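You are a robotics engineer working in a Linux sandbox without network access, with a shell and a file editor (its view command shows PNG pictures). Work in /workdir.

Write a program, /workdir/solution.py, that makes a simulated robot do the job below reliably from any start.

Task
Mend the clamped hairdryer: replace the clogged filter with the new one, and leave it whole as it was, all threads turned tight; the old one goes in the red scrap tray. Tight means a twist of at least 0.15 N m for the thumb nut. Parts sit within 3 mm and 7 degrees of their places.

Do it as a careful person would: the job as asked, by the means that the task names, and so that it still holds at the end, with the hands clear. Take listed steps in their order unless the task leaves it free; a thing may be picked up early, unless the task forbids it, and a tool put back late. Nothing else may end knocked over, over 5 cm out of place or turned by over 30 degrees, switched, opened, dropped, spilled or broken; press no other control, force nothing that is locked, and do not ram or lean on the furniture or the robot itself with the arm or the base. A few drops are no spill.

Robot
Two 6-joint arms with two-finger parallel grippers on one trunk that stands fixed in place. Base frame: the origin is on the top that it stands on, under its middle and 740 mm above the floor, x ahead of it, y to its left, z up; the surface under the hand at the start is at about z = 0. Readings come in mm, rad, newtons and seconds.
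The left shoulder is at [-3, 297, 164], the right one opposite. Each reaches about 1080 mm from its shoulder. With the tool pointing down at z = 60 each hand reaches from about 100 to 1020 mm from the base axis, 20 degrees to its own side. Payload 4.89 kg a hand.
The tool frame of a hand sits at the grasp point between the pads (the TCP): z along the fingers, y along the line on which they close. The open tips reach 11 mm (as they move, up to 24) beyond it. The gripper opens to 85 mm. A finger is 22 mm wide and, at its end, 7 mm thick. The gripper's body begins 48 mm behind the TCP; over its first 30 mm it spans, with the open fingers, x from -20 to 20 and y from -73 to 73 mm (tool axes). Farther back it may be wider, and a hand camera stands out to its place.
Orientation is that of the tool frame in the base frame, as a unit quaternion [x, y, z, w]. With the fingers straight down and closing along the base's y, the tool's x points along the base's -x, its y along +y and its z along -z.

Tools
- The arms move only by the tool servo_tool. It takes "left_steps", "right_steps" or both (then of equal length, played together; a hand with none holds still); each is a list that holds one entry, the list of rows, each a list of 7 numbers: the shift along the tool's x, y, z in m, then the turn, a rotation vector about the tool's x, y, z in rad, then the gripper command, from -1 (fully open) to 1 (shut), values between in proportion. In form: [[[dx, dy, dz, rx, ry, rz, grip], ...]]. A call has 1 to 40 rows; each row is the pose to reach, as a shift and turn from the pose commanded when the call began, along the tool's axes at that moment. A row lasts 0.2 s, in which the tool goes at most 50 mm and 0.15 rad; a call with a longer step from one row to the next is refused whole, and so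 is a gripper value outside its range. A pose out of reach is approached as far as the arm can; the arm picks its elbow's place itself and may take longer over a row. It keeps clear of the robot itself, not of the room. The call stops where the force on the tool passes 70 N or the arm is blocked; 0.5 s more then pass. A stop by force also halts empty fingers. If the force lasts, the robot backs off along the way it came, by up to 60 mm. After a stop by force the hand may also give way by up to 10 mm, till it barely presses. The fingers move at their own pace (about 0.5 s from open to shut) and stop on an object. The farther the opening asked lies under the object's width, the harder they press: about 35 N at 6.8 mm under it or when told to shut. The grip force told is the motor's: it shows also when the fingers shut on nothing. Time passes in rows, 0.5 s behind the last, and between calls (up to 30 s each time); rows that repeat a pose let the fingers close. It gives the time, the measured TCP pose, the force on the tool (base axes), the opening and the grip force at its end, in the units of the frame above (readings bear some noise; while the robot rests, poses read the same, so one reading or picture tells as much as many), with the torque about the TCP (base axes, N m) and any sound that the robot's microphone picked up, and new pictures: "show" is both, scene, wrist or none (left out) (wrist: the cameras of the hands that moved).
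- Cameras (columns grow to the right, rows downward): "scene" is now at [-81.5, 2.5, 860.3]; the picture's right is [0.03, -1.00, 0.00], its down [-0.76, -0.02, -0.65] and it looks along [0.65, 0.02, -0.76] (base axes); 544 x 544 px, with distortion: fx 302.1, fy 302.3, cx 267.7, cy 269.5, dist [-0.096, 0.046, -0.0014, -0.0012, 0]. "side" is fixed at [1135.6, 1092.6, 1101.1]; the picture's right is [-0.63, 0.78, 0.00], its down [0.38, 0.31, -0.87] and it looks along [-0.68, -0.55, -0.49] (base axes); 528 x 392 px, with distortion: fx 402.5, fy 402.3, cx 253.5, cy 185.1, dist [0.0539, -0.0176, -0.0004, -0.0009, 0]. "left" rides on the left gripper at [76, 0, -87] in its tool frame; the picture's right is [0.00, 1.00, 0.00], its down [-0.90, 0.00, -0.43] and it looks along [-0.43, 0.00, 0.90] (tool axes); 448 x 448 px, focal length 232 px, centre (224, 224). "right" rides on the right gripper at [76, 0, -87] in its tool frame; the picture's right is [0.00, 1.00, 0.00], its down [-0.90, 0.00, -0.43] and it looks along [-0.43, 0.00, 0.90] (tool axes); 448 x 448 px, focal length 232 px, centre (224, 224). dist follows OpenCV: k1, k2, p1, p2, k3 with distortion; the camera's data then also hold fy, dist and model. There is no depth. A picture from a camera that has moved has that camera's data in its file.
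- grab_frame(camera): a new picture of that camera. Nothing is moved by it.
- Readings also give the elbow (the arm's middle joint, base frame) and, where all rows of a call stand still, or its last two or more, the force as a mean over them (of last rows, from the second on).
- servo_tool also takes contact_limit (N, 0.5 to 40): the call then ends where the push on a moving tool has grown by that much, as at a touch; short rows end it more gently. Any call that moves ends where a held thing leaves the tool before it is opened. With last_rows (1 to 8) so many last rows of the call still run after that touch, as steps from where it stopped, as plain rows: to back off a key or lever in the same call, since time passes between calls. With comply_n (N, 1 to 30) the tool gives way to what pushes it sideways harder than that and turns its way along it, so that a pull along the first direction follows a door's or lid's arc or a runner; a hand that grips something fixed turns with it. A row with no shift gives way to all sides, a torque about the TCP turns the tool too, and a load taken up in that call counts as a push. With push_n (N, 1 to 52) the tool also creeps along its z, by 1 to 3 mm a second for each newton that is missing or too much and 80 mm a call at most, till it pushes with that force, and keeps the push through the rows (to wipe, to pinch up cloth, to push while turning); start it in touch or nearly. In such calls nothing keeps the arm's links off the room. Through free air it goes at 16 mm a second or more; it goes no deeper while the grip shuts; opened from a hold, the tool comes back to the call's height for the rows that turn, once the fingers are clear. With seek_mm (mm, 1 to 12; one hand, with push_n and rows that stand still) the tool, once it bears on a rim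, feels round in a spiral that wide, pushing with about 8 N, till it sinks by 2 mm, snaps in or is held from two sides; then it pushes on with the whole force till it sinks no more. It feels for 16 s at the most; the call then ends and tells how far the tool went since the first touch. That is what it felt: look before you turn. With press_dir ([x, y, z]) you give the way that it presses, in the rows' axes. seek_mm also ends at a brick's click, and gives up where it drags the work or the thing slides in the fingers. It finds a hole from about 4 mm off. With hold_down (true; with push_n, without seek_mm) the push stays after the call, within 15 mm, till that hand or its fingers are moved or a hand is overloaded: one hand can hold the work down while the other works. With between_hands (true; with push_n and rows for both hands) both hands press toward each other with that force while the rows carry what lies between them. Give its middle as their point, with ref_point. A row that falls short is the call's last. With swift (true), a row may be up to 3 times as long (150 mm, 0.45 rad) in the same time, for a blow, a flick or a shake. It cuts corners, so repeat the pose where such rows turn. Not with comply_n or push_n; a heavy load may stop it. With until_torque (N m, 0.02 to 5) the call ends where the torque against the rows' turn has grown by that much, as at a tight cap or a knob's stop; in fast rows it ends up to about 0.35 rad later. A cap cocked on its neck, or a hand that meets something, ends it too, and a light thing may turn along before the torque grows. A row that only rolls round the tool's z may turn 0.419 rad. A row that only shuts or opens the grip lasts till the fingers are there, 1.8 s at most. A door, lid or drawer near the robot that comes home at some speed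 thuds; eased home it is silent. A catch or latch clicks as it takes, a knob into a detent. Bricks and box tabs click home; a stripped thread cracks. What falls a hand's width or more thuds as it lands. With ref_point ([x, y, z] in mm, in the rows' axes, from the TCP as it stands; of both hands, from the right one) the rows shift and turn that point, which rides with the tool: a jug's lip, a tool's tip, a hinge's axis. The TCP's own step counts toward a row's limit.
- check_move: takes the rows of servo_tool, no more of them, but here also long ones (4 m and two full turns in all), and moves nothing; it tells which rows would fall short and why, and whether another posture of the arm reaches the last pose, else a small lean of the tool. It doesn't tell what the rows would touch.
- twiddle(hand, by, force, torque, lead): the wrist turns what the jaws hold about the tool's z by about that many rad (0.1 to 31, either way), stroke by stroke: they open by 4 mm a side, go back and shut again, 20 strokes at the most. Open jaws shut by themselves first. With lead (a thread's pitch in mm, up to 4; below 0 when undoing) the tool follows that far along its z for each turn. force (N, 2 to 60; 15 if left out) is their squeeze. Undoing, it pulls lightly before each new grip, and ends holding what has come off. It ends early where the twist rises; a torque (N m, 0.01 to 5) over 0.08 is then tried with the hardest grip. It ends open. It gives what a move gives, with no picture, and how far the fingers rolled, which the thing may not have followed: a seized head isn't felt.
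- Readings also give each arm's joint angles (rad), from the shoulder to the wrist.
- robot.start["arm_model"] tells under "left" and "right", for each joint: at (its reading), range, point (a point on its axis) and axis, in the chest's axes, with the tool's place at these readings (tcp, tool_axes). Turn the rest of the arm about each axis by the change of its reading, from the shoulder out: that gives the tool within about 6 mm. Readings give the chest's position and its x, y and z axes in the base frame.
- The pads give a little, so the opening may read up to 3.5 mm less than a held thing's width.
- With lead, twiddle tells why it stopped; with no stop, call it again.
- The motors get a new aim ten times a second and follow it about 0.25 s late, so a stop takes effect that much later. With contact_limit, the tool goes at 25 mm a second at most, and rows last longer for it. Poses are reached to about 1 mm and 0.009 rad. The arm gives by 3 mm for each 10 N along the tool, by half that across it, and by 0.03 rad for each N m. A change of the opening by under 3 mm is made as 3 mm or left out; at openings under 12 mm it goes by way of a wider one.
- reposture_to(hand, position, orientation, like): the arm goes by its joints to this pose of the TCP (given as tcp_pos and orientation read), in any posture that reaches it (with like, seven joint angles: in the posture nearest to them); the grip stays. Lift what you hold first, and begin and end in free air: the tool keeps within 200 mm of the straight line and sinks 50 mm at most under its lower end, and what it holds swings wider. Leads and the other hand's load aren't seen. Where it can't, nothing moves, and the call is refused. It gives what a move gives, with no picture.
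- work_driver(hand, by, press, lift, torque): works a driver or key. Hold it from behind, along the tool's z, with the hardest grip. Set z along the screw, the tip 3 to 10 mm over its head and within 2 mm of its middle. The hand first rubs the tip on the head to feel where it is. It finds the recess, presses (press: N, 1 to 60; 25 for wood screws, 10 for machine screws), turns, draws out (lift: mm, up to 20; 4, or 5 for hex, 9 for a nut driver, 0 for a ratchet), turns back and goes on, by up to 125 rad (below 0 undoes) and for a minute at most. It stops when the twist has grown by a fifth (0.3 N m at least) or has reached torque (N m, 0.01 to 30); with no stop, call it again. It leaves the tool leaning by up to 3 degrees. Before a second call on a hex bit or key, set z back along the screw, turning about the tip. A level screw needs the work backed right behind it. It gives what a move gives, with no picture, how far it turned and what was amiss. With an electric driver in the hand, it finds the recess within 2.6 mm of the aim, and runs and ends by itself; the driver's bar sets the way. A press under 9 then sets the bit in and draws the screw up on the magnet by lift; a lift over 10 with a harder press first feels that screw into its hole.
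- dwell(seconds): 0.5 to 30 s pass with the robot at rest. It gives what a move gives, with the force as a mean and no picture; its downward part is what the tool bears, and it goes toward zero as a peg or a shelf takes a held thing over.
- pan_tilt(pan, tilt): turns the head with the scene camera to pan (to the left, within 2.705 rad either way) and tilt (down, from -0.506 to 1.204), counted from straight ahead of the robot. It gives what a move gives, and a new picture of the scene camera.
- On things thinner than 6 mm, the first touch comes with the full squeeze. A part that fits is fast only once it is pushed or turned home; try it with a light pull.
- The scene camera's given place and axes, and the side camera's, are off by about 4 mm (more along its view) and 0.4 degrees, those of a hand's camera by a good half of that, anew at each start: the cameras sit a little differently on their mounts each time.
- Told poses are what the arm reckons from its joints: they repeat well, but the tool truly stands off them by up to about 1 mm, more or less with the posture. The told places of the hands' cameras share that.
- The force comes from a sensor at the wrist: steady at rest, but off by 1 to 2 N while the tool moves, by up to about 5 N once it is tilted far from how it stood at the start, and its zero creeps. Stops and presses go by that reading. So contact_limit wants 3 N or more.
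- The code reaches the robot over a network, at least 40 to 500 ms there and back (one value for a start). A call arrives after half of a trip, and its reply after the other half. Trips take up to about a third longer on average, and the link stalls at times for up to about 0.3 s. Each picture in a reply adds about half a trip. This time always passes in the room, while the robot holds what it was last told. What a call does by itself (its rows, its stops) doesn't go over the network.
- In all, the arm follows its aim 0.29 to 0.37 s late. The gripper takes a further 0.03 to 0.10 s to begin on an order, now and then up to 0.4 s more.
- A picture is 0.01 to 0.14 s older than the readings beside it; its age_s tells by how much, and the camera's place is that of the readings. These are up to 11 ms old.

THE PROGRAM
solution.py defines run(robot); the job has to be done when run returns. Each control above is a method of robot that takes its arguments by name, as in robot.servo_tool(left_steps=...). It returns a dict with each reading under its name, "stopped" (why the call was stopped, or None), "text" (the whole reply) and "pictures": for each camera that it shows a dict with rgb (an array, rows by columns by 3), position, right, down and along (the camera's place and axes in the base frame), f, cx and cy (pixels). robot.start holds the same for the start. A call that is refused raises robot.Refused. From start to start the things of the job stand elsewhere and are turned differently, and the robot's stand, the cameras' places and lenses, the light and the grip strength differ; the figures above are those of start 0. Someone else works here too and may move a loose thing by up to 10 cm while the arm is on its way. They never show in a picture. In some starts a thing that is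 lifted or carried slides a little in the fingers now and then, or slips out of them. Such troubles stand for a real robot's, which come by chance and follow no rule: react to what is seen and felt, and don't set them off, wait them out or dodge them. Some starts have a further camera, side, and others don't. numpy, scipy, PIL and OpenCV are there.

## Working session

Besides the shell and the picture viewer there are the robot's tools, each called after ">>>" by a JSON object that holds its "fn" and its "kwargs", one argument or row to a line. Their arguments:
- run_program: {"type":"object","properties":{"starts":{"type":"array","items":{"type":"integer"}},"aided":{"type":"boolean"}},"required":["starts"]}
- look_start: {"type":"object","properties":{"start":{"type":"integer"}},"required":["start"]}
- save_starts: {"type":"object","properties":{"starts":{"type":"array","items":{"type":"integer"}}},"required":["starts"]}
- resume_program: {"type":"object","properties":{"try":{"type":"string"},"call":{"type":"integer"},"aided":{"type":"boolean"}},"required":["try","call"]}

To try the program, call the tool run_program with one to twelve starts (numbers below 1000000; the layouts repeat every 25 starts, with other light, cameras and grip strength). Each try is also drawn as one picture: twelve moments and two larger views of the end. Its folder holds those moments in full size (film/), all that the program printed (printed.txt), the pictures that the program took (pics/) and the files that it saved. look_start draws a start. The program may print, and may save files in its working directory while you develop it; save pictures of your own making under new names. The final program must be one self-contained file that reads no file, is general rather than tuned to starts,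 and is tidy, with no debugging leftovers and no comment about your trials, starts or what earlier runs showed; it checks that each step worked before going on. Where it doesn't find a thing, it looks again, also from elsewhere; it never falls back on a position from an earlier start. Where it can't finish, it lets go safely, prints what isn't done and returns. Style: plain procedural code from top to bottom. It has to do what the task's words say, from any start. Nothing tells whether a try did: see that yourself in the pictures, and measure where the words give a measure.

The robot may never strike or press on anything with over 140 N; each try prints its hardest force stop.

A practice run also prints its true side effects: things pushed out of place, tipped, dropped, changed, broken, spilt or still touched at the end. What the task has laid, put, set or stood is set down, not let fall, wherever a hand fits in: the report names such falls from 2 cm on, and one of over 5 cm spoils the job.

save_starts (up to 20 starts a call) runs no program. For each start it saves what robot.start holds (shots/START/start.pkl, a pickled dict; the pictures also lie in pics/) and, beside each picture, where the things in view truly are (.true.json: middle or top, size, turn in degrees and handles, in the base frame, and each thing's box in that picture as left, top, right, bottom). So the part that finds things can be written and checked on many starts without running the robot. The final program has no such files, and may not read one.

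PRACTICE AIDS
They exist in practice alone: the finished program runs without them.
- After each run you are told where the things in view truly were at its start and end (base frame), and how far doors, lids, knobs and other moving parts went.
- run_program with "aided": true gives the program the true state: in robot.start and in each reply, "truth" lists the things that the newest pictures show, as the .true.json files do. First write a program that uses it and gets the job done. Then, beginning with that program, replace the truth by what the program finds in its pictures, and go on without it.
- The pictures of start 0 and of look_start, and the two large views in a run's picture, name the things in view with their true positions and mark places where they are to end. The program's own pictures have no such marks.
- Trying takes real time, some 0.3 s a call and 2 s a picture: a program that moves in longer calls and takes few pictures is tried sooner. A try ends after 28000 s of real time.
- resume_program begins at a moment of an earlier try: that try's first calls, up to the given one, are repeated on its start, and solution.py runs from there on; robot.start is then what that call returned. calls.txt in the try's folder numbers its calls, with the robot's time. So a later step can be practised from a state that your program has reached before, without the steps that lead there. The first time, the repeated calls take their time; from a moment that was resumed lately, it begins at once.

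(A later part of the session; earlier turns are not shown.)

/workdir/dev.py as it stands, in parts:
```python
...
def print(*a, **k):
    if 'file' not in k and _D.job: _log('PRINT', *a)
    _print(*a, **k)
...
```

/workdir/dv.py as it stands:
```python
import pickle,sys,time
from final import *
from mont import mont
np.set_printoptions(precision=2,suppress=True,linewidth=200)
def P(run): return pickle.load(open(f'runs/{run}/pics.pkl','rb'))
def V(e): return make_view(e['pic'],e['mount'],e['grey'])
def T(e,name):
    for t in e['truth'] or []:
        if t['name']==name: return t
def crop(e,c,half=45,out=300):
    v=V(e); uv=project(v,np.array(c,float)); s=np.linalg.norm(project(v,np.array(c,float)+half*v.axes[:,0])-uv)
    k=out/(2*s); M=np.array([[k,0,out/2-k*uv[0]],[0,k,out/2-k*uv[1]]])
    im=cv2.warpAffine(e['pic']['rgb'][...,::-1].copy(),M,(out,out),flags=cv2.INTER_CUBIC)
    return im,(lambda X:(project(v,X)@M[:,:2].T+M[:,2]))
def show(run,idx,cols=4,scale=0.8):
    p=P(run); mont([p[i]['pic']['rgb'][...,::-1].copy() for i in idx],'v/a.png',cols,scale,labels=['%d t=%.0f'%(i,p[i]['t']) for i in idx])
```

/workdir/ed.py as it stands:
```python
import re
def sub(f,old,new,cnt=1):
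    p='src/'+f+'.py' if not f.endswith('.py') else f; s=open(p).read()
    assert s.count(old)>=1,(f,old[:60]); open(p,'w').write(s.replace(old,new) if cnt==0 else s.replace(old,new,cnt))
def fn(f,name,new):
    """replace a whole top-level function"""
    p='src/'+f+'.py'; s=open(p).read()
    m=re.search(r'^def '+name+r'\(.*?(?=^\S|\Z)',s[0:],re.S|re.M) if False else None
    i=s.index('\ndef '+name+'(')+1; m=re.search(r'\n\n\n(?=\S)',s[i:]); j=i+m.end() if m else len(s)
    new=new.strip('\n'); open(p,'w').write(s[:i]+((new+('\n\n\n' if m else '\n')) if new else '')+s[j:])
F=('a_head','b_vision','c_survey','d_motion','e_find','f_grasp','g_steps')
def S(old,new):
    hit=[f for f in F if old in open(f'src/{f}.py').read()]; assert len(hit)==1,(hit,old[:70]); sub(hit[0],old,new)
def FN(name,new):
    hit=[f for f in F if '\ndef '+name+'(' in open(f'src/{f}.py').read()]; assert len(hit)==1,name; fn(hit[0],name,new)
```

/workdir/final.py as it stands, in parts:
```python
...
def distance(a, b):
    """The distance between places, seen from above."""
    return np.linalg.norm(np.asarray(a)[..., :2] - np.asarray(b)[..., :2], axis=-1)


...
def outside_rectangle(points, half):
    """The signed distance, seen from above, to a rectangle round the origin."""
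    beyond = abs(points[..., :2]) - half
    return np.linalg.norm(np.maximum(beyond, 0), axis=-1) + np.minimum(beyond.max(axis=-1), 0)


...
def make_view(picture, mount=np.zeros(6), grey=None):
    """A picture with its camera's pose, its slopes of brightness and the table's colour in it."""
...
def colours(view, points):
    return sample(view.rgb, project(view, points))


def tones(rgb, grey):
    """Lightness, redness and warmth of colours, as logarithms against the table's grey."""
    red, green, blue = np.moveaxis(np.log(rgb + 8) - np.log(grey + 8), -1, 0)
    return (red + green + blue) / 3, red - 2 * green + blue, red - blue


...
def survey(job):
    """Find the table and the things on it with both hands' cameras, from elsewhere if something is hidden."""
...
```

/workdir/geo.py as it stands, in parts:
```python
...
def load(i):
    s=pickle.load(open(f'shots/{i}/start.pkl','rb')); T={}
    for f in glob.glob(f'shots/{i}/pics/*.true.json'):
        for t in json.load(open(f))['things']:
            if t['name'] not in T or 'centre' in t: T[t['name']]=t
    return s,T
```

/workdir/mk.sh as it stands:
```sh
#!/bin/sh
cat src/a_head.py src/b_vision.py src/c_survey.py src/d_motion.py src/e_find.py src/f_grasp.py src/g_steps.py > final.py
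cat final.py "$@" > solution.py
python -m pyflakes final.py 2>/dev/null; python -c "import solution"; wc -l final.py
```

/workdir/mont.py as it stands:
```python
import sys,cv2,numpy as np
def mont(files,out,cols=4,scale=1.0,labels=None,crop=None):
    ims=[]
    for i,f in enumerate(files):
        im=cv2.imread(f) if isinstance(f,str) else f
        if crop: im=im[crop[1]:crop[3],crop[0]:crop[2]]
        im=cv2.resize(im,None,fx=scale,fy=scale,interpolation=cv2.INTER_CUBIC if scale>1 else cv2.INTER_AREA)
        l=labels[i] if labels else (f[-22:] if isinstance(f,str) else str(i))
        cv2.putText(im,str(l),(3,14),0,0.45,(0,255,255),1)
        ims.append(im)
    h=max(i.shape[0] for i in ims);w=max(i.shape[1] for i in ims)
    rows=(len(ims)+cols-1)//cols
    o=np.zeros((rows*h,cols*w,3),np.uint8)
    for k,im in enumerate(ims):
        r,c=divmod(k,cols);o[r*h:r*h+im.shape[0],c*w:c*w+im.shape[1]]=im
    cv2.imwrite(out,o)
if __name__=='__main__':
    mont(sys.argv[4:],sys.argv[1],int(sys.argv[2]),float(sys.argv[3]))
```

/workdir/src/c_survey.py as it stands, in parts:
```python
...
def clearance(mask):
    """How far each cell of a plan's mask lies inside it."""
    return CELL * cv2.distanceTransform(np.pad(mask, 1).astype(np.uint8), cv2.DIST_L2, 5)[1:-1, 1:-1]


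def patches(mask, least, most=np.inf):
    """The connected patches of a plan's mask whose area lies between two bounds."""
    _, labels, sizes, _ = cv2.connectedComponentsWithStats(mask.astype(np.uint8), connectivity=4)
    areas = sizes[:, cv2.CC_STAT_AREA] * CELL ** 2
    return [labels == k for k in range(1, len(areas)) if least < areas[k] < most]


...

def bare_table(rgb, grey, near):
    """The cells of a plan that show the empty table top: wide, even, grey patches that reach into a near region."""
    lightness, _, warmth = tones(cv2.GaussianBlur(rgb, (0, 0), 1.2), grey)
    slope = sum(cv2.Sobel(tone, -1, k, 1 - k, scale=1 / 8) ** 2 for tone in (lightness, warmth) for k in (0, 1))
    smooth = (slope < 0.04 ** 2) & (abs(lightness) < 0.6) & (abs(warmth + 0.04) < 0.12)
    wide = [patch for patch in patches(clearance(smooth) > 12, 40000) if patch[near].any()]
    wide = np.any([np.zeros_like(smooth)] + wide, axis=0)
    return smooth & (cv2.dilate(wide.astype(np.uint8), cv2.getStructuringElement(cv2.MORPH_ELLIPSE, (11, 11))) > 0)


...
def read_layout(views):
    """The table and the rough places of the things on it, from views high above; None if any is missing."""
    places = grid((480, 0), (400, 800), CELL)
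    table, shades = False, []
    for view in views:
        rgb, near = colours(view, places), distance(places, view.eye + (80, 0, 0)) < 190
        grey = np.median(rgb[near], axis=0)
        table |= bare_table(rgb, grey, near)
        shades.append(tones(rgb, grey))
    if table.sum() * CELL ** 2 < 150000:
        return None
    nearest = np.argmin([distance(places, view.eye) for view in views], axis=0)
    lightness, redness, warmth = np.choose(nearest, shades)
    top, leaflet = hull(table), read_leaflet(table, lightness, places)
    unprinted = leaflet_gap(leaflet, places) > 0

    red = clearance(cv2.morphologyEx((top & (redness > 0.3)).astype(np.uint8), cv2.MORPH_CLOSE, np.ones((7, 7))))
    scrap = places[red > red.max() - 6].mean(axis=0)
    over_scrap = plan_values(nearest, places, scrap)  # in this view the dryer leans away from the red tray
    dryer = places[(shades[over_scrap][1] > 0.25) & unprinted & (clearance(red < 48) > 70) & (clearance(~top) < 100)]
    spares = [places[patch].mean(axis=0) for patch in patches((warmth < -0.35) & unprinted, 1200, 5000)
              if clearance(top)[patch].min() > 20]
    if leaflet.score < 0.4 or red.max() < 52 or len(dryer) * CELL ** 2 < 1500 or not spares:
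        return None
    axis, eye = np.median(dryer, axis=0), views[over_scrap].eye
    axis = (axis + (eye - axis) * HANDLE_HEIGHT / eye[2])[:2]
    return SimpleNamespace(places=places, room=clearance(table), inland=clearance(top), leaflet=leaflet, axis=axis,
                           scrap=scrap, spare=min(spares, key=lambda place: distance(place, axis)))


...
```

>>> {"fn": "run_program", "kwargs": {
  "starts": [10,12,13,14,15,16,17,18,19,20,21,22],
  "aided": true
}}

```text
start 10: the program ran to its end; ended at 15 s after 12 calls; force stops 0; side effects: none; picture: runs/029_start10/film.png
truly, at the start (base frame, mm): clamped hairdryer middle [552.0, -114.0, 95.0], turned 65.0 degrees; new filter middle [545.0, -364.0, 12.0], turned 162.0 degrees; lint screen middle [548.0, -151.0, 172.0], turned 65.0 degrees; intake cover middle [548.0, -151.0, 167.0], turned 65.0 degrees; thumb nut middle [548.0, -151.0, 189.0], turned 65.0 degrees; red scrap tray top [494.0, 180.0, 5.0], turned 115.0 degrees; red scrap tray middle [494.0, 180.0, 11.0], turned 115.0 degrees; dryer leaflet middle [238.0, -70.0, 133.0], turned 91.0 degrees; spares tray middle [556.0, -397.0, 6.0], turned 72.0 degrees
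truly, at the end (base frame, mm): clamped hairdryer middle [552.0, -114.0, 95.0], turned 65.0 degrees; new filter middle [545.0, -364.0, 12.0], turned 162.0 degrees; lint screen middle [548.0, -151.0, 172.0], turned 65.0 degrees; intake cover middle [548.0, -151.0, 167.0], turned 65.0 degrees; thumb nut middle [548.0, -151.0, 189.0], turned 65.0 degrees; red scrap tray top [494.0, 180.0, 5.0], turned 115.0 degrees

start 12: the program ran to its end; ended at 13 s after 12 calls; force stops 0; side effects: none; picture: runs/029_start12/film.png
truly, at the start (base frame, mm): clamped hairdryer middle [600.0, 9.0, 95.0], turned 91.0 degrees; new filter middle [553.0, -233.0, 12.0], turned -18.0 degrees; lint screen middle [612.0, -26.0, 172.0], turned 91.0 degrees; intake cover middle [612.0, -26.0, 167.0], turned 91.0 degrees; thumb nut middle [612.0, -26.0, 189.0], turned 91.0 degrees; red scrap tray top [529.0, 347.0, 5.0], turned 79.0 degrees; dryer leaflet middle [270.0, 77.0, 133.0], turned 94.0 degrees
truly, at the end (base frame, mm): clamped hairdryer middle [600.0, 9.0, 95.0], turned 91.0 degrees; new filter middle [553.0, -233.0, 12.0], turned -18.0 degrees; lint screen middle [612.0, -26.0, 172.0], turned 91.0 degrees; intake cover middle [612.0, -26.0, 167.0], turned 91.0 degrees; thumb nut middle [612.0, -26.0, 189.0], turned 91.0 degrees; red scrap tray top [529.0, 347.0, 5.0], turned 79.0 degrees

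start 13: the program ran to its end; ended at 13 s after 12 calls; force stops 0; side effects: none; picture: runs/029_start13/film.png
truly, at the start (base frame, mm): clamped hairdryer middle [464.0, -52.0, 95.0], turned 108.0 degrees; new filter middle [459.0, -371.0, 12.0], turned -14.0 degrees; lint screen middle [486.0, -82.0, 172.0], turned 108.0 degrees; intake cover middle [486.0, -82.0, 167.0], turned 108.0 degrees; thumb nut middle [486.0, -82.0, 189.0], turned 108.0 degrees; red scrap tray top [524.0, 178.0, 5.0], turned 101.0 degrees; spares tray middle [515.0, -394.0, 6.0], turned 109.0 degrees; red scrap tray middle [524.0, 178.0, 11.0], turned 101.0 degrees
truly, at the end (base frame, mm): clamped hairdryer middle [464.0, -52.0, 95.0], turned 108.0 degrees; new filter middle [459.0, -371.0, 12.0], turned -14.0 degrees; lint screen middle [486.0, -82.0, 172.0], turned 108.0 degrees; intake cover middle [486.0, -82.0, 167.0], turned 108.0 degrees; thumb nut middle [486.0, -82.0, 189.0], turned 108.0 degrees; red scrap tray top [524.0, 178.0, 5.0], turned 101.0 degrees

start 14: the program ran to its end; ended at 14 s after 12 calls; force stops 0; side effects: none; picture: runs/029_start14/film.png
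truly, at the start (base frame, mm): clamped hairdryer middle [602.0, -29.0, 95.0], turned 41.0 degrees; new filter middle [588.0, -291.0, 12.0], turned -161.0 degrees; lint screen middle [584.0, -61.0, 172.0], turned 41.0 degrees; intake cover middle [584.0, -61.0, 167.0], turned 41.0 degrees; thumb nut middle [584.0, -61.0, 189.0], turned 41.0 degrees; red scrap tray top [612.0, 232.0, 5.0], turned 113.0 degrees; spares tray middle [624.0, -288.0, 6.0], turned 81.0 degrees; dryer leaflet middle [264.0, -39.0, 133.0], turned 71.0 degrees; red scrap tray middle [612.0, 232.0, 11.0], turned 113.0 degrees
truly, at the end (base frame, mm): clamped hairdryer middle [602.0, -29.0, 95.0], turned 41.0 degrees; new filter middle [588.0, -291.0, 12.0], turned -161.0 degrees; lint screen middle [584.0, -61.0, 172.0], turned 41.0 degrees; intake cover middle [584.0, -61.0, 167.0], turned 41.0 degrees; thumb nut middle [584.0, -61.0, 189.0], turned 41.0 degrees; red scrap tray top [612.0, 232.0, 5.0], turned 113.0 degrees

start 15: the program ran to its end; ended at 14 s after 12 calls; force stops 0; side effects: none; picture: runs/029_start15/film.png
truly, at the start (base frame, mm): clamped hairdryer middle [533.0, -49.0, 95.0], turned 92.0 degrees; new filter middle [528.0, -302.0, 12.0], turned -38.0 degrees; lint screen middle [546.0, -83.0, 172.0], turned 92.0 degrees; intake cover middle [546.0, -83.0, 167.0], turned 92.0 degrees; thumb nut middle [546.0, -83.0, 189.0], turned 92.0 degrees; red scrap tray top [511.0, 269.0, 5.0], turned 91.0 degrees; spares tray middle [564.0, -286.0, 6.0], turned 100.0 degrees; dryer leaflet middle [243.0, 42.0, 133.0], turned 77.0 degrees; red scrap tray middle [511.0, 269.0, 11.0], turned 91.0 degrees
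truly, at the end (base frame, mm): clamped hairdryer middle [533.0, -49.0, 95.0], turned 92.0 degrees; new filter middle [528.0, -302.0, 12.0], turned -38.0 degrees; lint screen middle [546.0, -83.0, 172.0], turned 92.0 degrees; intake cover middle [546.0, -83.0, 167.0], turned 92.0 degrees; thumb nut middle [546.0, -83.0, 189.0], turned 92.0 degrees; red scrap tray top [511.0, 269.0, 5.0], turned 91.0 degrees

start 16: the program ran to its end; ended at 15 s after 12 calls; force stops 0; side effects: none; picture: runs/029_start16/film.png
truly, at the start (base frame, mm): clamped hairdryer middle [652.0, 137.0, 95.0], turned 58.0 degrees; new filter middle [505.0, -173.0, 12.0], turned -104.0 degrees; lint screen middle [643.0, 101.0, 172.0], turned 58.0 degrees; intake cover middle [643.0, 101.0, 167.0], turned 58.0 degrees; thumb nut middle [643.0, 101.0, 189.0], turned 58.0 degrees; red scrap tray top [553.0, 369.0, 5.0], turned 110.0 degrees; dryer leaflet middle [288.0, 155.0, 133.0], turned 94.0 degrees; spares tray middle [555.0, -174.0, 6.0], turned 97.0 degrees
truly, at the end (base frame, mm): clamped hairdryer middle [652.0, 137.0, 95.0], turned 58.0 degrees; new filter middle [505.0, -173.0, 12.0], turned -104.0 degrees; lint screen middle [643.0, 101.0, 172.0], turned 58.0 degrees; intake cover middle [643.0, 101.0, 167.0], turned 58.0 degrees; thumb nut middle [643.0, 101.0, 189.0], turned 58.0 degrees; red scrap tray top [553.0, 369.0, 5.0], turned 110.0 degrees

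start 17: the program ran to its end; ended at 12 s after 12 calls; force stops 0; side effects: none; picture: runs/029_start17/film.png
truly, at the start (base frame, mm): clamped hairdryer middle [522.0, -137.0, 95.0], turned 110.0 degrees; new filter middle [572.0, -407.0, 12.0], turned 174.0 degrees; lint screen middle [545.0, -166.0, 172.0], turned 110.0 degrees; intake cover middle [545.0, -166.0, 167.0], turned 110.0 degrees; thumb nut middle [545.0, -166.0, 189.0], turned 110.0 degrees; red scrap tray top [620.0, 177.0, 5.0], turned 104.0 degrees; dryer leaflet middle [257.0, -133.0, 133.0], turned 75.0 degrees; spares tray middle [602.0, -374.0, 6.0], turned 117.0 degrees
truly, at the end (base frame, mm): clamped hairdryer middle [522.0, -137.0, 95.0], turned 110.0 degrees; new filter middle [572.0, -407.0, 12.0], turned 174.0 degrees; lint screen middle [545.0, -166.0, 172.0], turned 110.0 degrees; intake cover middle [545.0, -166.0, 167.0], turned 110.0 degrees; thumb nut middle [545.0, -166.0, 189.0], turned 110.0 degrees; red scrap tray top [620.0, 177.0, 5.0], turned 104.0 degrees

start 18: the program ran to its end; ended at 13 s after 12 calls; force stops 0; side effects: none; picture: runs/029_start18/film.png
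truly, at the start (base frame, mm): clamped hairdryer middle [508.0, 89.0, 95.0], turned 90.0 degrees; new filter middle [574.0, -228.0, 12.0], turned 49.0 degrees; lint screen middle [520.0, 54.0, 172.0], turned 90.0 degrees; intake cover middle [520.0, 54.0, 167.0], turned 90.0 degrees; thumb nut middle [520.0, 54.0, 189.0], turned 90.0 degrees; red scrap tray top [527.0, 347.0, 5.0], turned 86.0 degrees; red scrap tray middle [527.0, 347.0, 11.0], turned 86.0 degrees; dryer leaflet middle [286.0, 19.0, 133.0], turned 98.0 degrees; spares tray middle [561.0, -188.0, 6.0], turned 70.0 degrees
truly, at the end (base frame, mm): clamped hairdryer middle [508.0, 89.0, 95.0], turned 90.0 degrees; new filter middle [574.0, -228.0, 12.0], turned 49.0 degrees; lint screen middle [520.0, 54.0, 172.0], turned 90.0 degrees; intake cover middle [520.0, 54.0, 167.0], turned 90.0 degrees; thumb nut middle [520.0, 54.0, 189.0], turned 90.0 degrees; red scrap tray top [527.0, 347.0, 5.0], turned 86.0 degrees

start 19: the program ran to its end; ended at 13 s after 12 calls; force stops 0; side effects: none; picture: runs/029_start19/film.png
truly, at the start (base frame, mm): clamped hairdryer middle [517.0, 103.0, 95.0], turned 39.0 degrees; new filter middle [514.0, -114.0, 12.0], turned 152.0 degrees; lint screen middle [498.0, 71.0, 172.0], turned 39.0 degrees; intake cover middle [498.0, 71.0, 167.0], turned 39.0 degrees; thumb nut middle [498.0, 71.0, 189.0], turned 39.0 degrees; red scrap tray top [527.0, 374.0, 5.0], turned 98.0 degrees; red scrap tray middle [527.0, 374.0, 11.0], turned 98.0 degrees; spares tray middle [563.0, -113.0, 6.0], turned 80.0 degrees
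truly, at the end (base frame, mm): clamped hairdryer middle [517.0, 103.0, 95.0], turned 39.0 degrees; new filter middle [514.0, -114.0, 12.0], turned 152.0 degrees; lint screen middle [498.0, 71.0, 172.0], turned 39.0 degrees; intake cover middle [498.0, 71.0, 167.0], turned 39.0 degrees; thumb nut middle [498.0, 71.0, 189.0], turned 39.0 degrees; red scrap tray top [527.0, 374.0, 5.0], turned 98.0 degrees

start 20: the program ran to its end; ended at 12 s after 12 calls; force stops 0; side effects: none; picture: runs/029_start20/film.png
truly, at the start (base frame, mm): clamped hairdryer middle [533.0, 51.0, 95.0], turned 102.0 degrees; new filter middle [545.0, -277.0, 12.0], turned 72.0 degrees; lint screen middle [552.0, 19.0, 172.0], turned 102.0 degrees; intake cover middle [552.0, 19.0, 167.0], turned 102.0 degrees; thumb nut middle [552.0, 19.0, 189.0], turned 102.0 degrees; red scrap tray top [524.0, 263.0, 5.0], turned 85.0 degrees; spares tray middle [531.0, -243.0, 6.0], turned 95.0 degrees; dryer leaflet middle [217.0, -34.0, 133.0], turned 99.0 degrees
truly, at the end (base frame, mm): clamped hairdryer middle [533.0, 51.0, 95.0], turned 102.0 degrees; new filter middle [545.0, -277.0, 12.0], turned 72.0 degrees; lint screen middle [552.0, 19.0, 172.0], turned 102.0 degrees; intake cover middle [552.0, 19.0, 167.0], turned 102.0 degrees; thumb nut middle [552.0, 19.0, 189.0], turned 102.0 degrees; red scrap tray top [524.0, 263.0, 5.0], turned 85.0 degrees

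start 21: the program ran to its end; ended at 16 s after 12 calls; force stops 0; side effects: none; picture: runs/029_start21/film.png
truly, at the start (base frame, mm): clamped hairdryer middle [519.0, 1.0, 95.0], turned 134.0 degrees; new filter middle [532.0, -219.0, 12.0], turned 123.0 degrees; lint screen middle [552.0, -16.0, 172.0], turned 134.0 degrees; intake cover middle [552.0, -16.0, 167.0], turned 134.0 degrees; thumb nut middle [552.0, -16.0, 189.0], turned 134.0 degrees; red scrap tray top [500.0, 239.0, 5.0], turned 122.0 degrees; red scrap tray middle [500.0, 239.0, 11.0], turned 122.0 degrees; spares tray middle [495.0, -252.0, 6.0], turned 97.0 degrees; dryer leaflet middle [214.0, -24.0, 133.0], turned 94.0 degrees
truly, at the end (base frame, mm): clamped hairdryer middle [519.0, 1.0, 95.0], turned 134.0 degrees; new filter middle [532.0, -219.0, 12.0], turned 123.0 degrees; lint screen middle [552.0, -16.0, 172.0], turned 134.0 degrees; intake cover middle [552.0, -16.0, 167.0], turned 134.0 degrees; thumb nut middle [552.0, -16.0, 189.0], turned 134.0 degrees; red scrap tray top [500.0, 239.0, 5.0], turned 122.0 degrees

start 22: the program ran to its end; ended at 11 s after 12 calls; force stops 0; side effects: none; picture: runs/029_start22/film.png
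truly, at the start (base frame, mm): clamped hairdryer middle [543.0, 14.0, 95.0], turned 53.0 degrees; new filter middle [562.0, -244.0, 12.0], turned -118.0 degrees; lint screen middle [532.0, -21.0, 172.0], turned 53.0 degrees; intake cover middle [532.0, -21.0, 167.0], turned 53.0 degrees; thumb nut middle [532.0, -21.0, 189.0], turned 53.0 degrees; red scrap tray top [512.0, 233.0, 5.0], turned 82.0 degrees; spares tray middle [524.0, -258.0, 6.0], turned 77.0 degrees; red scrap tray middle [512.0, 233.0, 11.0], turned 82.0 degrees; dryer leaflet middle [235.0, -29.0, 133.0], turned 102.0 degrees
truly, at the end (base frame, mm): clamped hairdryer middle [543.0, 14.0, 95.0], turned 53.0 degrees; new filter middle [562.0, -244.0, 12.0], turned -118.0 degrees; lint screen middle [532.0, -21.0, 172.0], turned 53.0 degrees; intake cover middle [532.0, -21.0, 167.0], turned 53.0 degrees; thumb nut middle [532.0, -21.0, 189.0], turned 53.0 degrees; red scrap tray top [512.0, 233.0, 5.0], turned 82.0 degrees
```

```bash
cd /workdir && python t26.py 029
```

```text
15 2 NONE namespace(middle=array([334.,  30.,   0.]), yaw=np.float64(-0.19999999999999973), score=np.float64(0.9962552785873413))
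n k axis scrap spare qx qy yaw score headqx qy area time
[[  10.      0.     28.38    1.19    1.18 -103.55   -8.52   -1.      0.78 -114.78  -18.97    0.83    0.29]
 [  17.      2.     36.44    3.55    3.44  -96.      3.17    0.38    0.97 -106.67    4.52    0.98    0.33]
 [  22.      4.     58.37    8.85   10.43  -92.76   10.84    1.84    1.    -95.2    84.91    1.24    0.46]]
```

View /workdir/v/a.png

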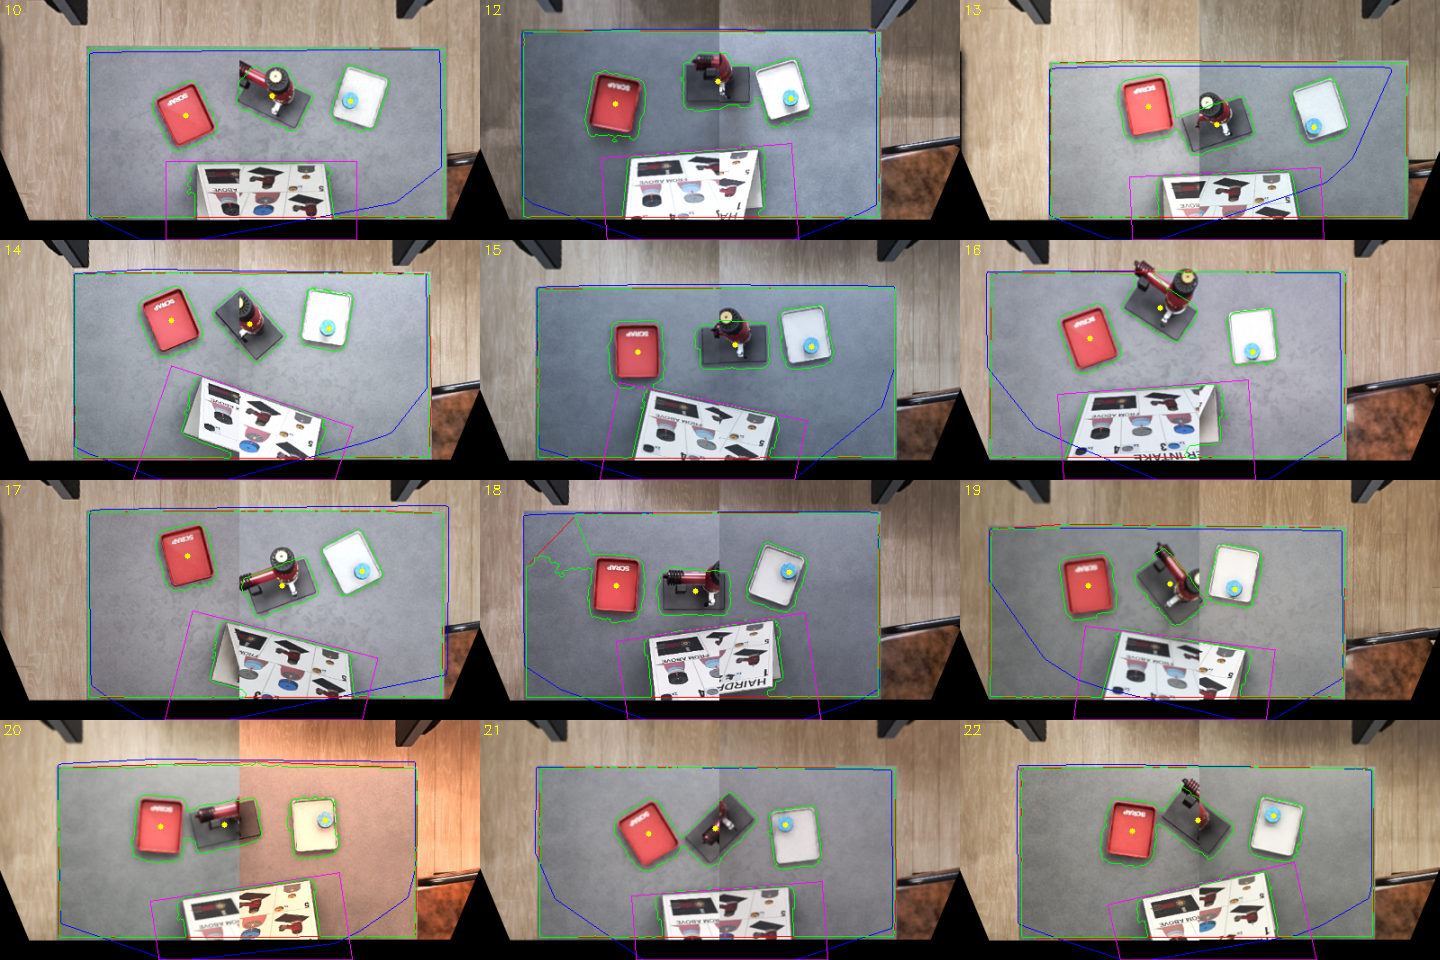

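```bash
cd /workdir && cat > t27.py <<'E'
from dv import *
import glob
for d in sorted(glob.glob('runs/02[89]_*')):
    n=int(d[14:]); ps=pickle.load(open(d+'/survey.pkl','rb'))[:2]; vs=[make_view(p) for p in ps]; H=read_layout(vs)
    s='%4d'%n
    for v in vs:
        c=colours(v,H.places); near=distance(H.places, v.eye + (80, 0, 0)) < 190; grey=np.median(c[near],axis=0)
        l,r,w=tones(cv2.GaussianBlur(c,(0,0),1.2),grey); side=(H.places[...,1]*v.eye[1]>0)&(H.places[...,0]>200)
        g=lambda t:np.hypot(cv2.Sobel(t,-1,1,0,scale=1/8),cv2.Sobel(t,-1,0,1,scale=1/8))
        m=(H.room>15)&side&(c.min(-1)>0)
        gw=cv2.dilate(g(w),np.ones((7,7))); gl=cv2.dilate(g(l),np.ones((7,7))); e=(H.inland>0)&(H.inland<4)&side&(H.places[...,0]>450)&(cv2.erode(c.min(-1),np.ones((9,9)))>0)
        s+=' | w %s gw %.3f gl %.3f edge %.3f comb %.1f'%(np.percentile(w[m],[0.5,99.5]),np.percentile(g(w)[m],99.95),np.percentile(g(l)[m],99.95),np.percentile(gw[e],3),np.percentile(np.hypot(gw/0.018,gl/0.04)[e],3))
    print(s)
E
python t27.py
```

```text
   0 | w [-0.06 -0.02] gw 0.006 gl 0.034 edge 0.058 comb 3.4 | w [-0.04  0.02] gw 0.009 gl 0.033 edge 0.064 comb 3.7
   1 | w [-0.05 -0.01] gw 0.004 gl 0.029 edge 0.029 comb 2.1 | w [-0.03  0.27] gw 0.126 gl 0.486 edge 0.036 comb 2.2
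1003 | w [-0.15 -0.08] gw 0.008 gl 0.027 edge 0.061 comb 3.4 | w [-0.03  0.02] gw 0.005 gl 0.028 edge 0.061 comb 3.4
1008 | w [-0.12 -0.04] gw 0.007 gl 0.030 edge 0.046 comb 2.6 | w [-0.02  0.07] gw 0.006 gl 0.029 edge 0.049 comb 4.2
1011 | w [-0.05 -0.02] gw 0.004 gl 0.028 edge 0.044 comb 2.7 | w [-0.02  0.02] gw 0.004 gl 0.027 edge 0.056 comb 3.2
   2 | w [-0.04  0.29] gw 0.153 gl 0.276 edge 0.042 comb 2.5 | w [-0.02  0.01] gw 0.004 gl 0.027 edge 0.043 comb 2.5
   3 | w [-0.15 -0.12] gw 0.013 gl 0.029 edge 0.033 comb 2.4 | w [-0.02  0.02] gw 0.005 gl 0.025 edge 0.035 comb 2.2
   5 | w [-0.06  0.28] gw 0.190 gl 0.335 edge 0.029 comb 2.1 | w [-0.02  0.01] gw 0.005 gl 0.025 edge 0.028 comb 1.7
   6 | w [-0.08 -0.03] gw 0.006 gl 0.035 edge 0.043 comb 2.7 | w [-0.03  0.02] gw 0.088 gl 0.229 edge 0.056 comb 3.2
   7 | w [-0.08 -0.05] gw 0.004 gl 0.034 edge 0.030 comb 2.2 | w [-0.02  0.02] gw 0.028 gl 0.030 edge 0.032 comb 2.1
   8 | w [-0.09 -0.03] gw 0.008 gl 0.033 edge 0.050 comb 3.1 | w [-0.04  0.03] gw 0.006 gl 0.029 edge 0.054 comb 3.1
   9 | w [-0.06 -0.  ] gw 0.009 gl 0.032 edge 0.041 comb 2.4 | w [-0.02  0.31] gw 0.183 gl 0.332 edge 0.054 comb 4.0
  10 | w [-0.06 -0.03] gw 0.006 gl 0.030 edge 0.052 comb 3.2 | w [-0.02  0.02] gw 0.123 gl 0.292 edge 0.053 comb 3.0
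  12 | w [-0.1  -0.02] gw 0.008 gl 0.029 edge 0.049 comb 2.9 | w [-0.03  0.05] gw 0.007 gl 0.030 edge 0.056 comb 4.0
  13 | w [-0.05 -0.02] gw 0.004 gl 0.031 edge 0.036 comb 2.2 | w [-0.01  0.11] gw 0.062 gl 0.334 edge 0.051 comb 2.9
  14 | w [-0.06 -0.01] gw 0.006 gl 0.034 edge 0.037 comb 2.4 | w [-0.04  0.02] gw 0.006 gl 0.026 edge 0.046 comb 2.6
  15 | w [-0.14 -0.08] gw 0.006 gl 0.029 edge 0.044 comb 2.7 | w [-0.02  0.16] gw 0.145 gl 0.322 edge 0.043 comb 2.5
  16 | w [-0.06  0.32] gw 0.157 gl 0.335 edge 0.048 comb 2.9 | w [-0.04  0.01] gw 0.005 gl 0.029 edge 0.060 comb 3.4
  17 | w [-0.03 -0.  ] gw 0.005 gl 0.027 edge 0.044 comb 2.7 | w [-0.03  0.08] gw 0.044 gl 0.282 edge 0.049 comb 2.8
  18 | w [-0.17 -0.11] gw 0.082 gl 0.225 edge 0.003 comb 0.4 | w [-0.02  0.02] gw 0.005 gl 0.027 edge 0.054 comb 3.1
  19 | w [-0.14 -0.05] gw 0.067 gl 0.263 edge 0.053 comb 3.1 | w [-0.03  0.02] gw 0.004 gl 0.031 edge 0.073 comb 4.1
  20 | w [-0.06 -0.03] gw 0.026 gl 0.028 edge 0.023 comb 1.6 | w [-0.01  0.02] gw 0.009 gl 0.033 edge 0.016 comb 0.9
  21 | w [-0.08 -0.03] gw 0.005 gl 0.027 edge 0.043 comb 2.6 | w [-0.04  0.03] gw 0.006 gl 0.026 edge 0.049 comb 2.7
  22 | w [-0.05  0.14] gw 0.076 gl 0.256 edge 0.031 comb 2.2 | w [-0.01  0.02] gw 0.004 gl 0.031 edge 0.041 comb 2.3
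```

```bash
cd /workdir && cat > e15.py <<'E'
from ed import *
FN('bare_table','''
def table_grey(rgb):
    """The table's colour, from a sample of colours that are mostly the table's."""
    redness = tones(rgb, np.median(rgb, axis=0))[1]
    return np.median(rgb[redness <= max(0.1, redness.min())], axis=0)


def bare_table(rgb, grey, near):
    """The cells of a plan that show the empty table top: wide, even, grey patches that reach into a near region."""
    lightness, _, warmth = tones(cv2.GaussianBlur(rgb, (0, 0), 1.2), grey)
    slope = sum(cv2.Sobel(tone, -1, k, 1 - k, scale=1 / 8) ** 2
                for tone in (lightness / 0.04, warmth / 0.016) for k in (0, 1))
    smooth = (slope < 1) & (abs(lightness) < 0.6) & (abs(warmth) < 0.12)
    wide = [patch for patch in patches(clearance(smooth) > 12, 40000) if patch[near].any()]
    wide = np.any([np.zeros_like(smooth)] + wide, axis=0)
    return smooth & (cv2.dilate(wide.astype(np.uint8), cv2.getStructuringElement(cv2.MORPH_ELLIPSE, (11, 11))) > 0)
''')
S('''        rgb, near = colours(view, places), distance(places, view.eye + (80, 0, 0)) < 190
        grey = np.median(rgb[near], axis=0)
''','''        rgb, near = colours(view, places), outside_rectangle(places - view.eye - (120, 0, 0), (130, 260)) < 0
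        grey = table_grey(rgb[near])
''')
E
python e15.py && ./mk.sh && sed -i 's/near=distance(H.places, v.eye + (80, 0, 0)) < 190; grey=np.median(c\[near\],axis=0)/near=outside_rectangle(H.places - v.eye - (120, 0, 0), (130, 260)) < 0; grey=table_grey(c[near])/; s/np.percentile(w\[m\],\[0.5,99.5\])/np.percentile(w[m],[1,50,97])/' t27.py && python t27.py | awk '{print}' | cut -c1-140 | sed 's/gw [0-9.]* gl [0-9.]* //g'; python t26.py 028,029
```

```text
1534 final.py
   0 | w [-0.02 -0.01  0.01] edge 0.055 comb 3.3 | w [-0.03 -0.01  0.02] edge 0.064 comb 3.7
   1 | w [-0.02 -0.    0.01] edge 0.029 comb 2.1 | w [-0.03 -0.01  0.01] edge 0.036 comb 2.2
1003 | w [-0.04 -0.02  0.02] edge 0.058 comb 3.3 | w [-0.03 -0.    0.01] edge 0.061 comb 3.4
1008 | w [-0.04 -0.    0.02] edge 0.046 comb 2.6 | w [-0.02  0.    0.05] edge 0.048 comb 4.0
1011 | w [-0.02 -0.    0.01] edge 0.044 comb 2.6 | w [-0.02 -0.    0.01] edge 0.056 comb 3.2
   2 | w [-0.01 -0.    0.01] edge 0.042 comb 2.5 | w [-0.01 -0.    0.01] edge 0.043 comb 2.5
   3 | w [-0.02 -0.    0.01] edge 0.033 comb 2.4 | w [-0.01  0.    0.01] edge 0.035 comb 2.2
   5 | w [-0.03 -0.01  0.01] edge 0.029 comb 2.1 | w [-0.02 -0.    0.01] edge 0.028 comb 1.7
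   6 | w [-0.04 -0.01  0.  ] edge 0.043 comb 2.6 | w [-0.02 -0.01  0.02] edge 0.056 comb 3.2
   7 | w [-0.02 -0.01  0.01] edge 0.030 comb 2.2 | w [-0.02 -0.    0.02] edge 0.032 comb 2.1
   8 | w [-0.04 -0.01  0.01] edge 0.050 comb 3.1 | w [-0.03 -0.01  0.03] edge 0.054 comb 3.1
   9 | w [-0.02  0.    0.03] edge 0.041 comb 2.4 | w [-0.01  0.    0.03] edge 0.055 comb 4.0
  10 | w [-0.02 -0.01  0.01] edge 0.052 comb 3.2 | w [-0.02 -0.    0.01] edge 0.053 comb 3.0
  12 | w [-0.03 -0.01  0.03] edge 0.044 comb 2.6 | w [-0.03  0.    0.03] edge 0.055 comb 3.8
  13 | w [-0.02 -0.    0.01] edge 0.036 comb 2.2 | w [-0.01 -0.    0.01] edge 0.051 comb 2.9
  14 | w [-0.03 -0.01  0.01] edge 0.037 comb 2.4 | w [-0.03 -0.01  0.02] edge 0.046 comb 2.6
  15 | w [-0.02 -0.    0.03] edge 0.044 comb 2.7 | w [-0.03  0.    0.03] edge 0.043 comb 2.5
  16 | w [-0.03 -0.01  0.01] edge 0.048 comb 2.9 | w [-0.03 -0.01  0.01] edge 0.060 comb 3.3
  17 | w [-0.02 -0.    0.01] edge 0.044 comb 2.7 | w [-0.02 -0.    0.01] edge 0.049 comb 2.8
  18 | w [-0.04 -0.02  0.01] edge 0.043 comb 2.6 | w [-0.02 -0.    0.01] edge 0.054 comb 3.1
  19 | w [-0.05 -0.01  0.01] edge 0.053 comb 3.1 | w [-0.02 -0.01  0.02] edge 0.069 comb 3.8
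  20 | w [-0.02 -0.    0.01] edge 0.023 comb 1.6 | w [-0.01  0.01  0.01] edge 0.018 comb 1.0
  21 | w [-0.03 -0.01  0.01] edge 0.043 comb 2.6 | w [-0.03 -0.01  0.03] edge 0.049 comb 2.7
  22 | w [-0.02 -0.    0.01] edge 0.031 comb 2.2 | w [-0.01  0.    0.01] edge 0.041 comb 2.3
15 2 NONE namespace(middle=array([334.,  30.,   0.]), yaw=np.float64(-0.19999999999999973), score=np.float64(0.9962552785873413))
n k axis scrap spare qx qy yaw score headqx qy area time
[[   0.      0.     28.38    1.15    0.6  -103.55  -12.67   -1.      0.78 -114.78  -26.06    0.86    0.31]
 [  16.      0.     39.58    3.88    3.4   -96.      2.99    0.41    0.97 -105.55    4.52    0.98    0.36]
 [1011.      4.     61.87    9.27   10.5   -91.93   10.84    1.84    1.    -95.16   84.91    1.22    0.74]]
```

```bash
cd /workdir && python - <<'E'
from ed import *
S("(abs(warmth) < 0.12)","(abs(warmth) < 0.1)")
E
./mk.sh && python t26.py 028,029 | tail -3 && awk 'length>120{print FILENAME": "FNR": "length}' solution.py; grep -n "pan_tilt\|\"scene\"\|truth" solution.py; cmp final.py solution.py && cp -r src src_e15
```

```text
1534 final.py
[[   0.      0.     28.38    1.15    0.6  -103.55  -12.67   -1.      0.78 -114.78  -26.06    0.86    0.3 ]
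 [  16.      0.     39.58    3.88    3.4   -96.      2.99    0.41    0.97 -105.55    4.52    0.98    0.35]
 [1011.      4.     61.87    9.27   10.5   -91.93   10.84    1.84    1.    -95.16   84.91    1.22    0.55]]
```

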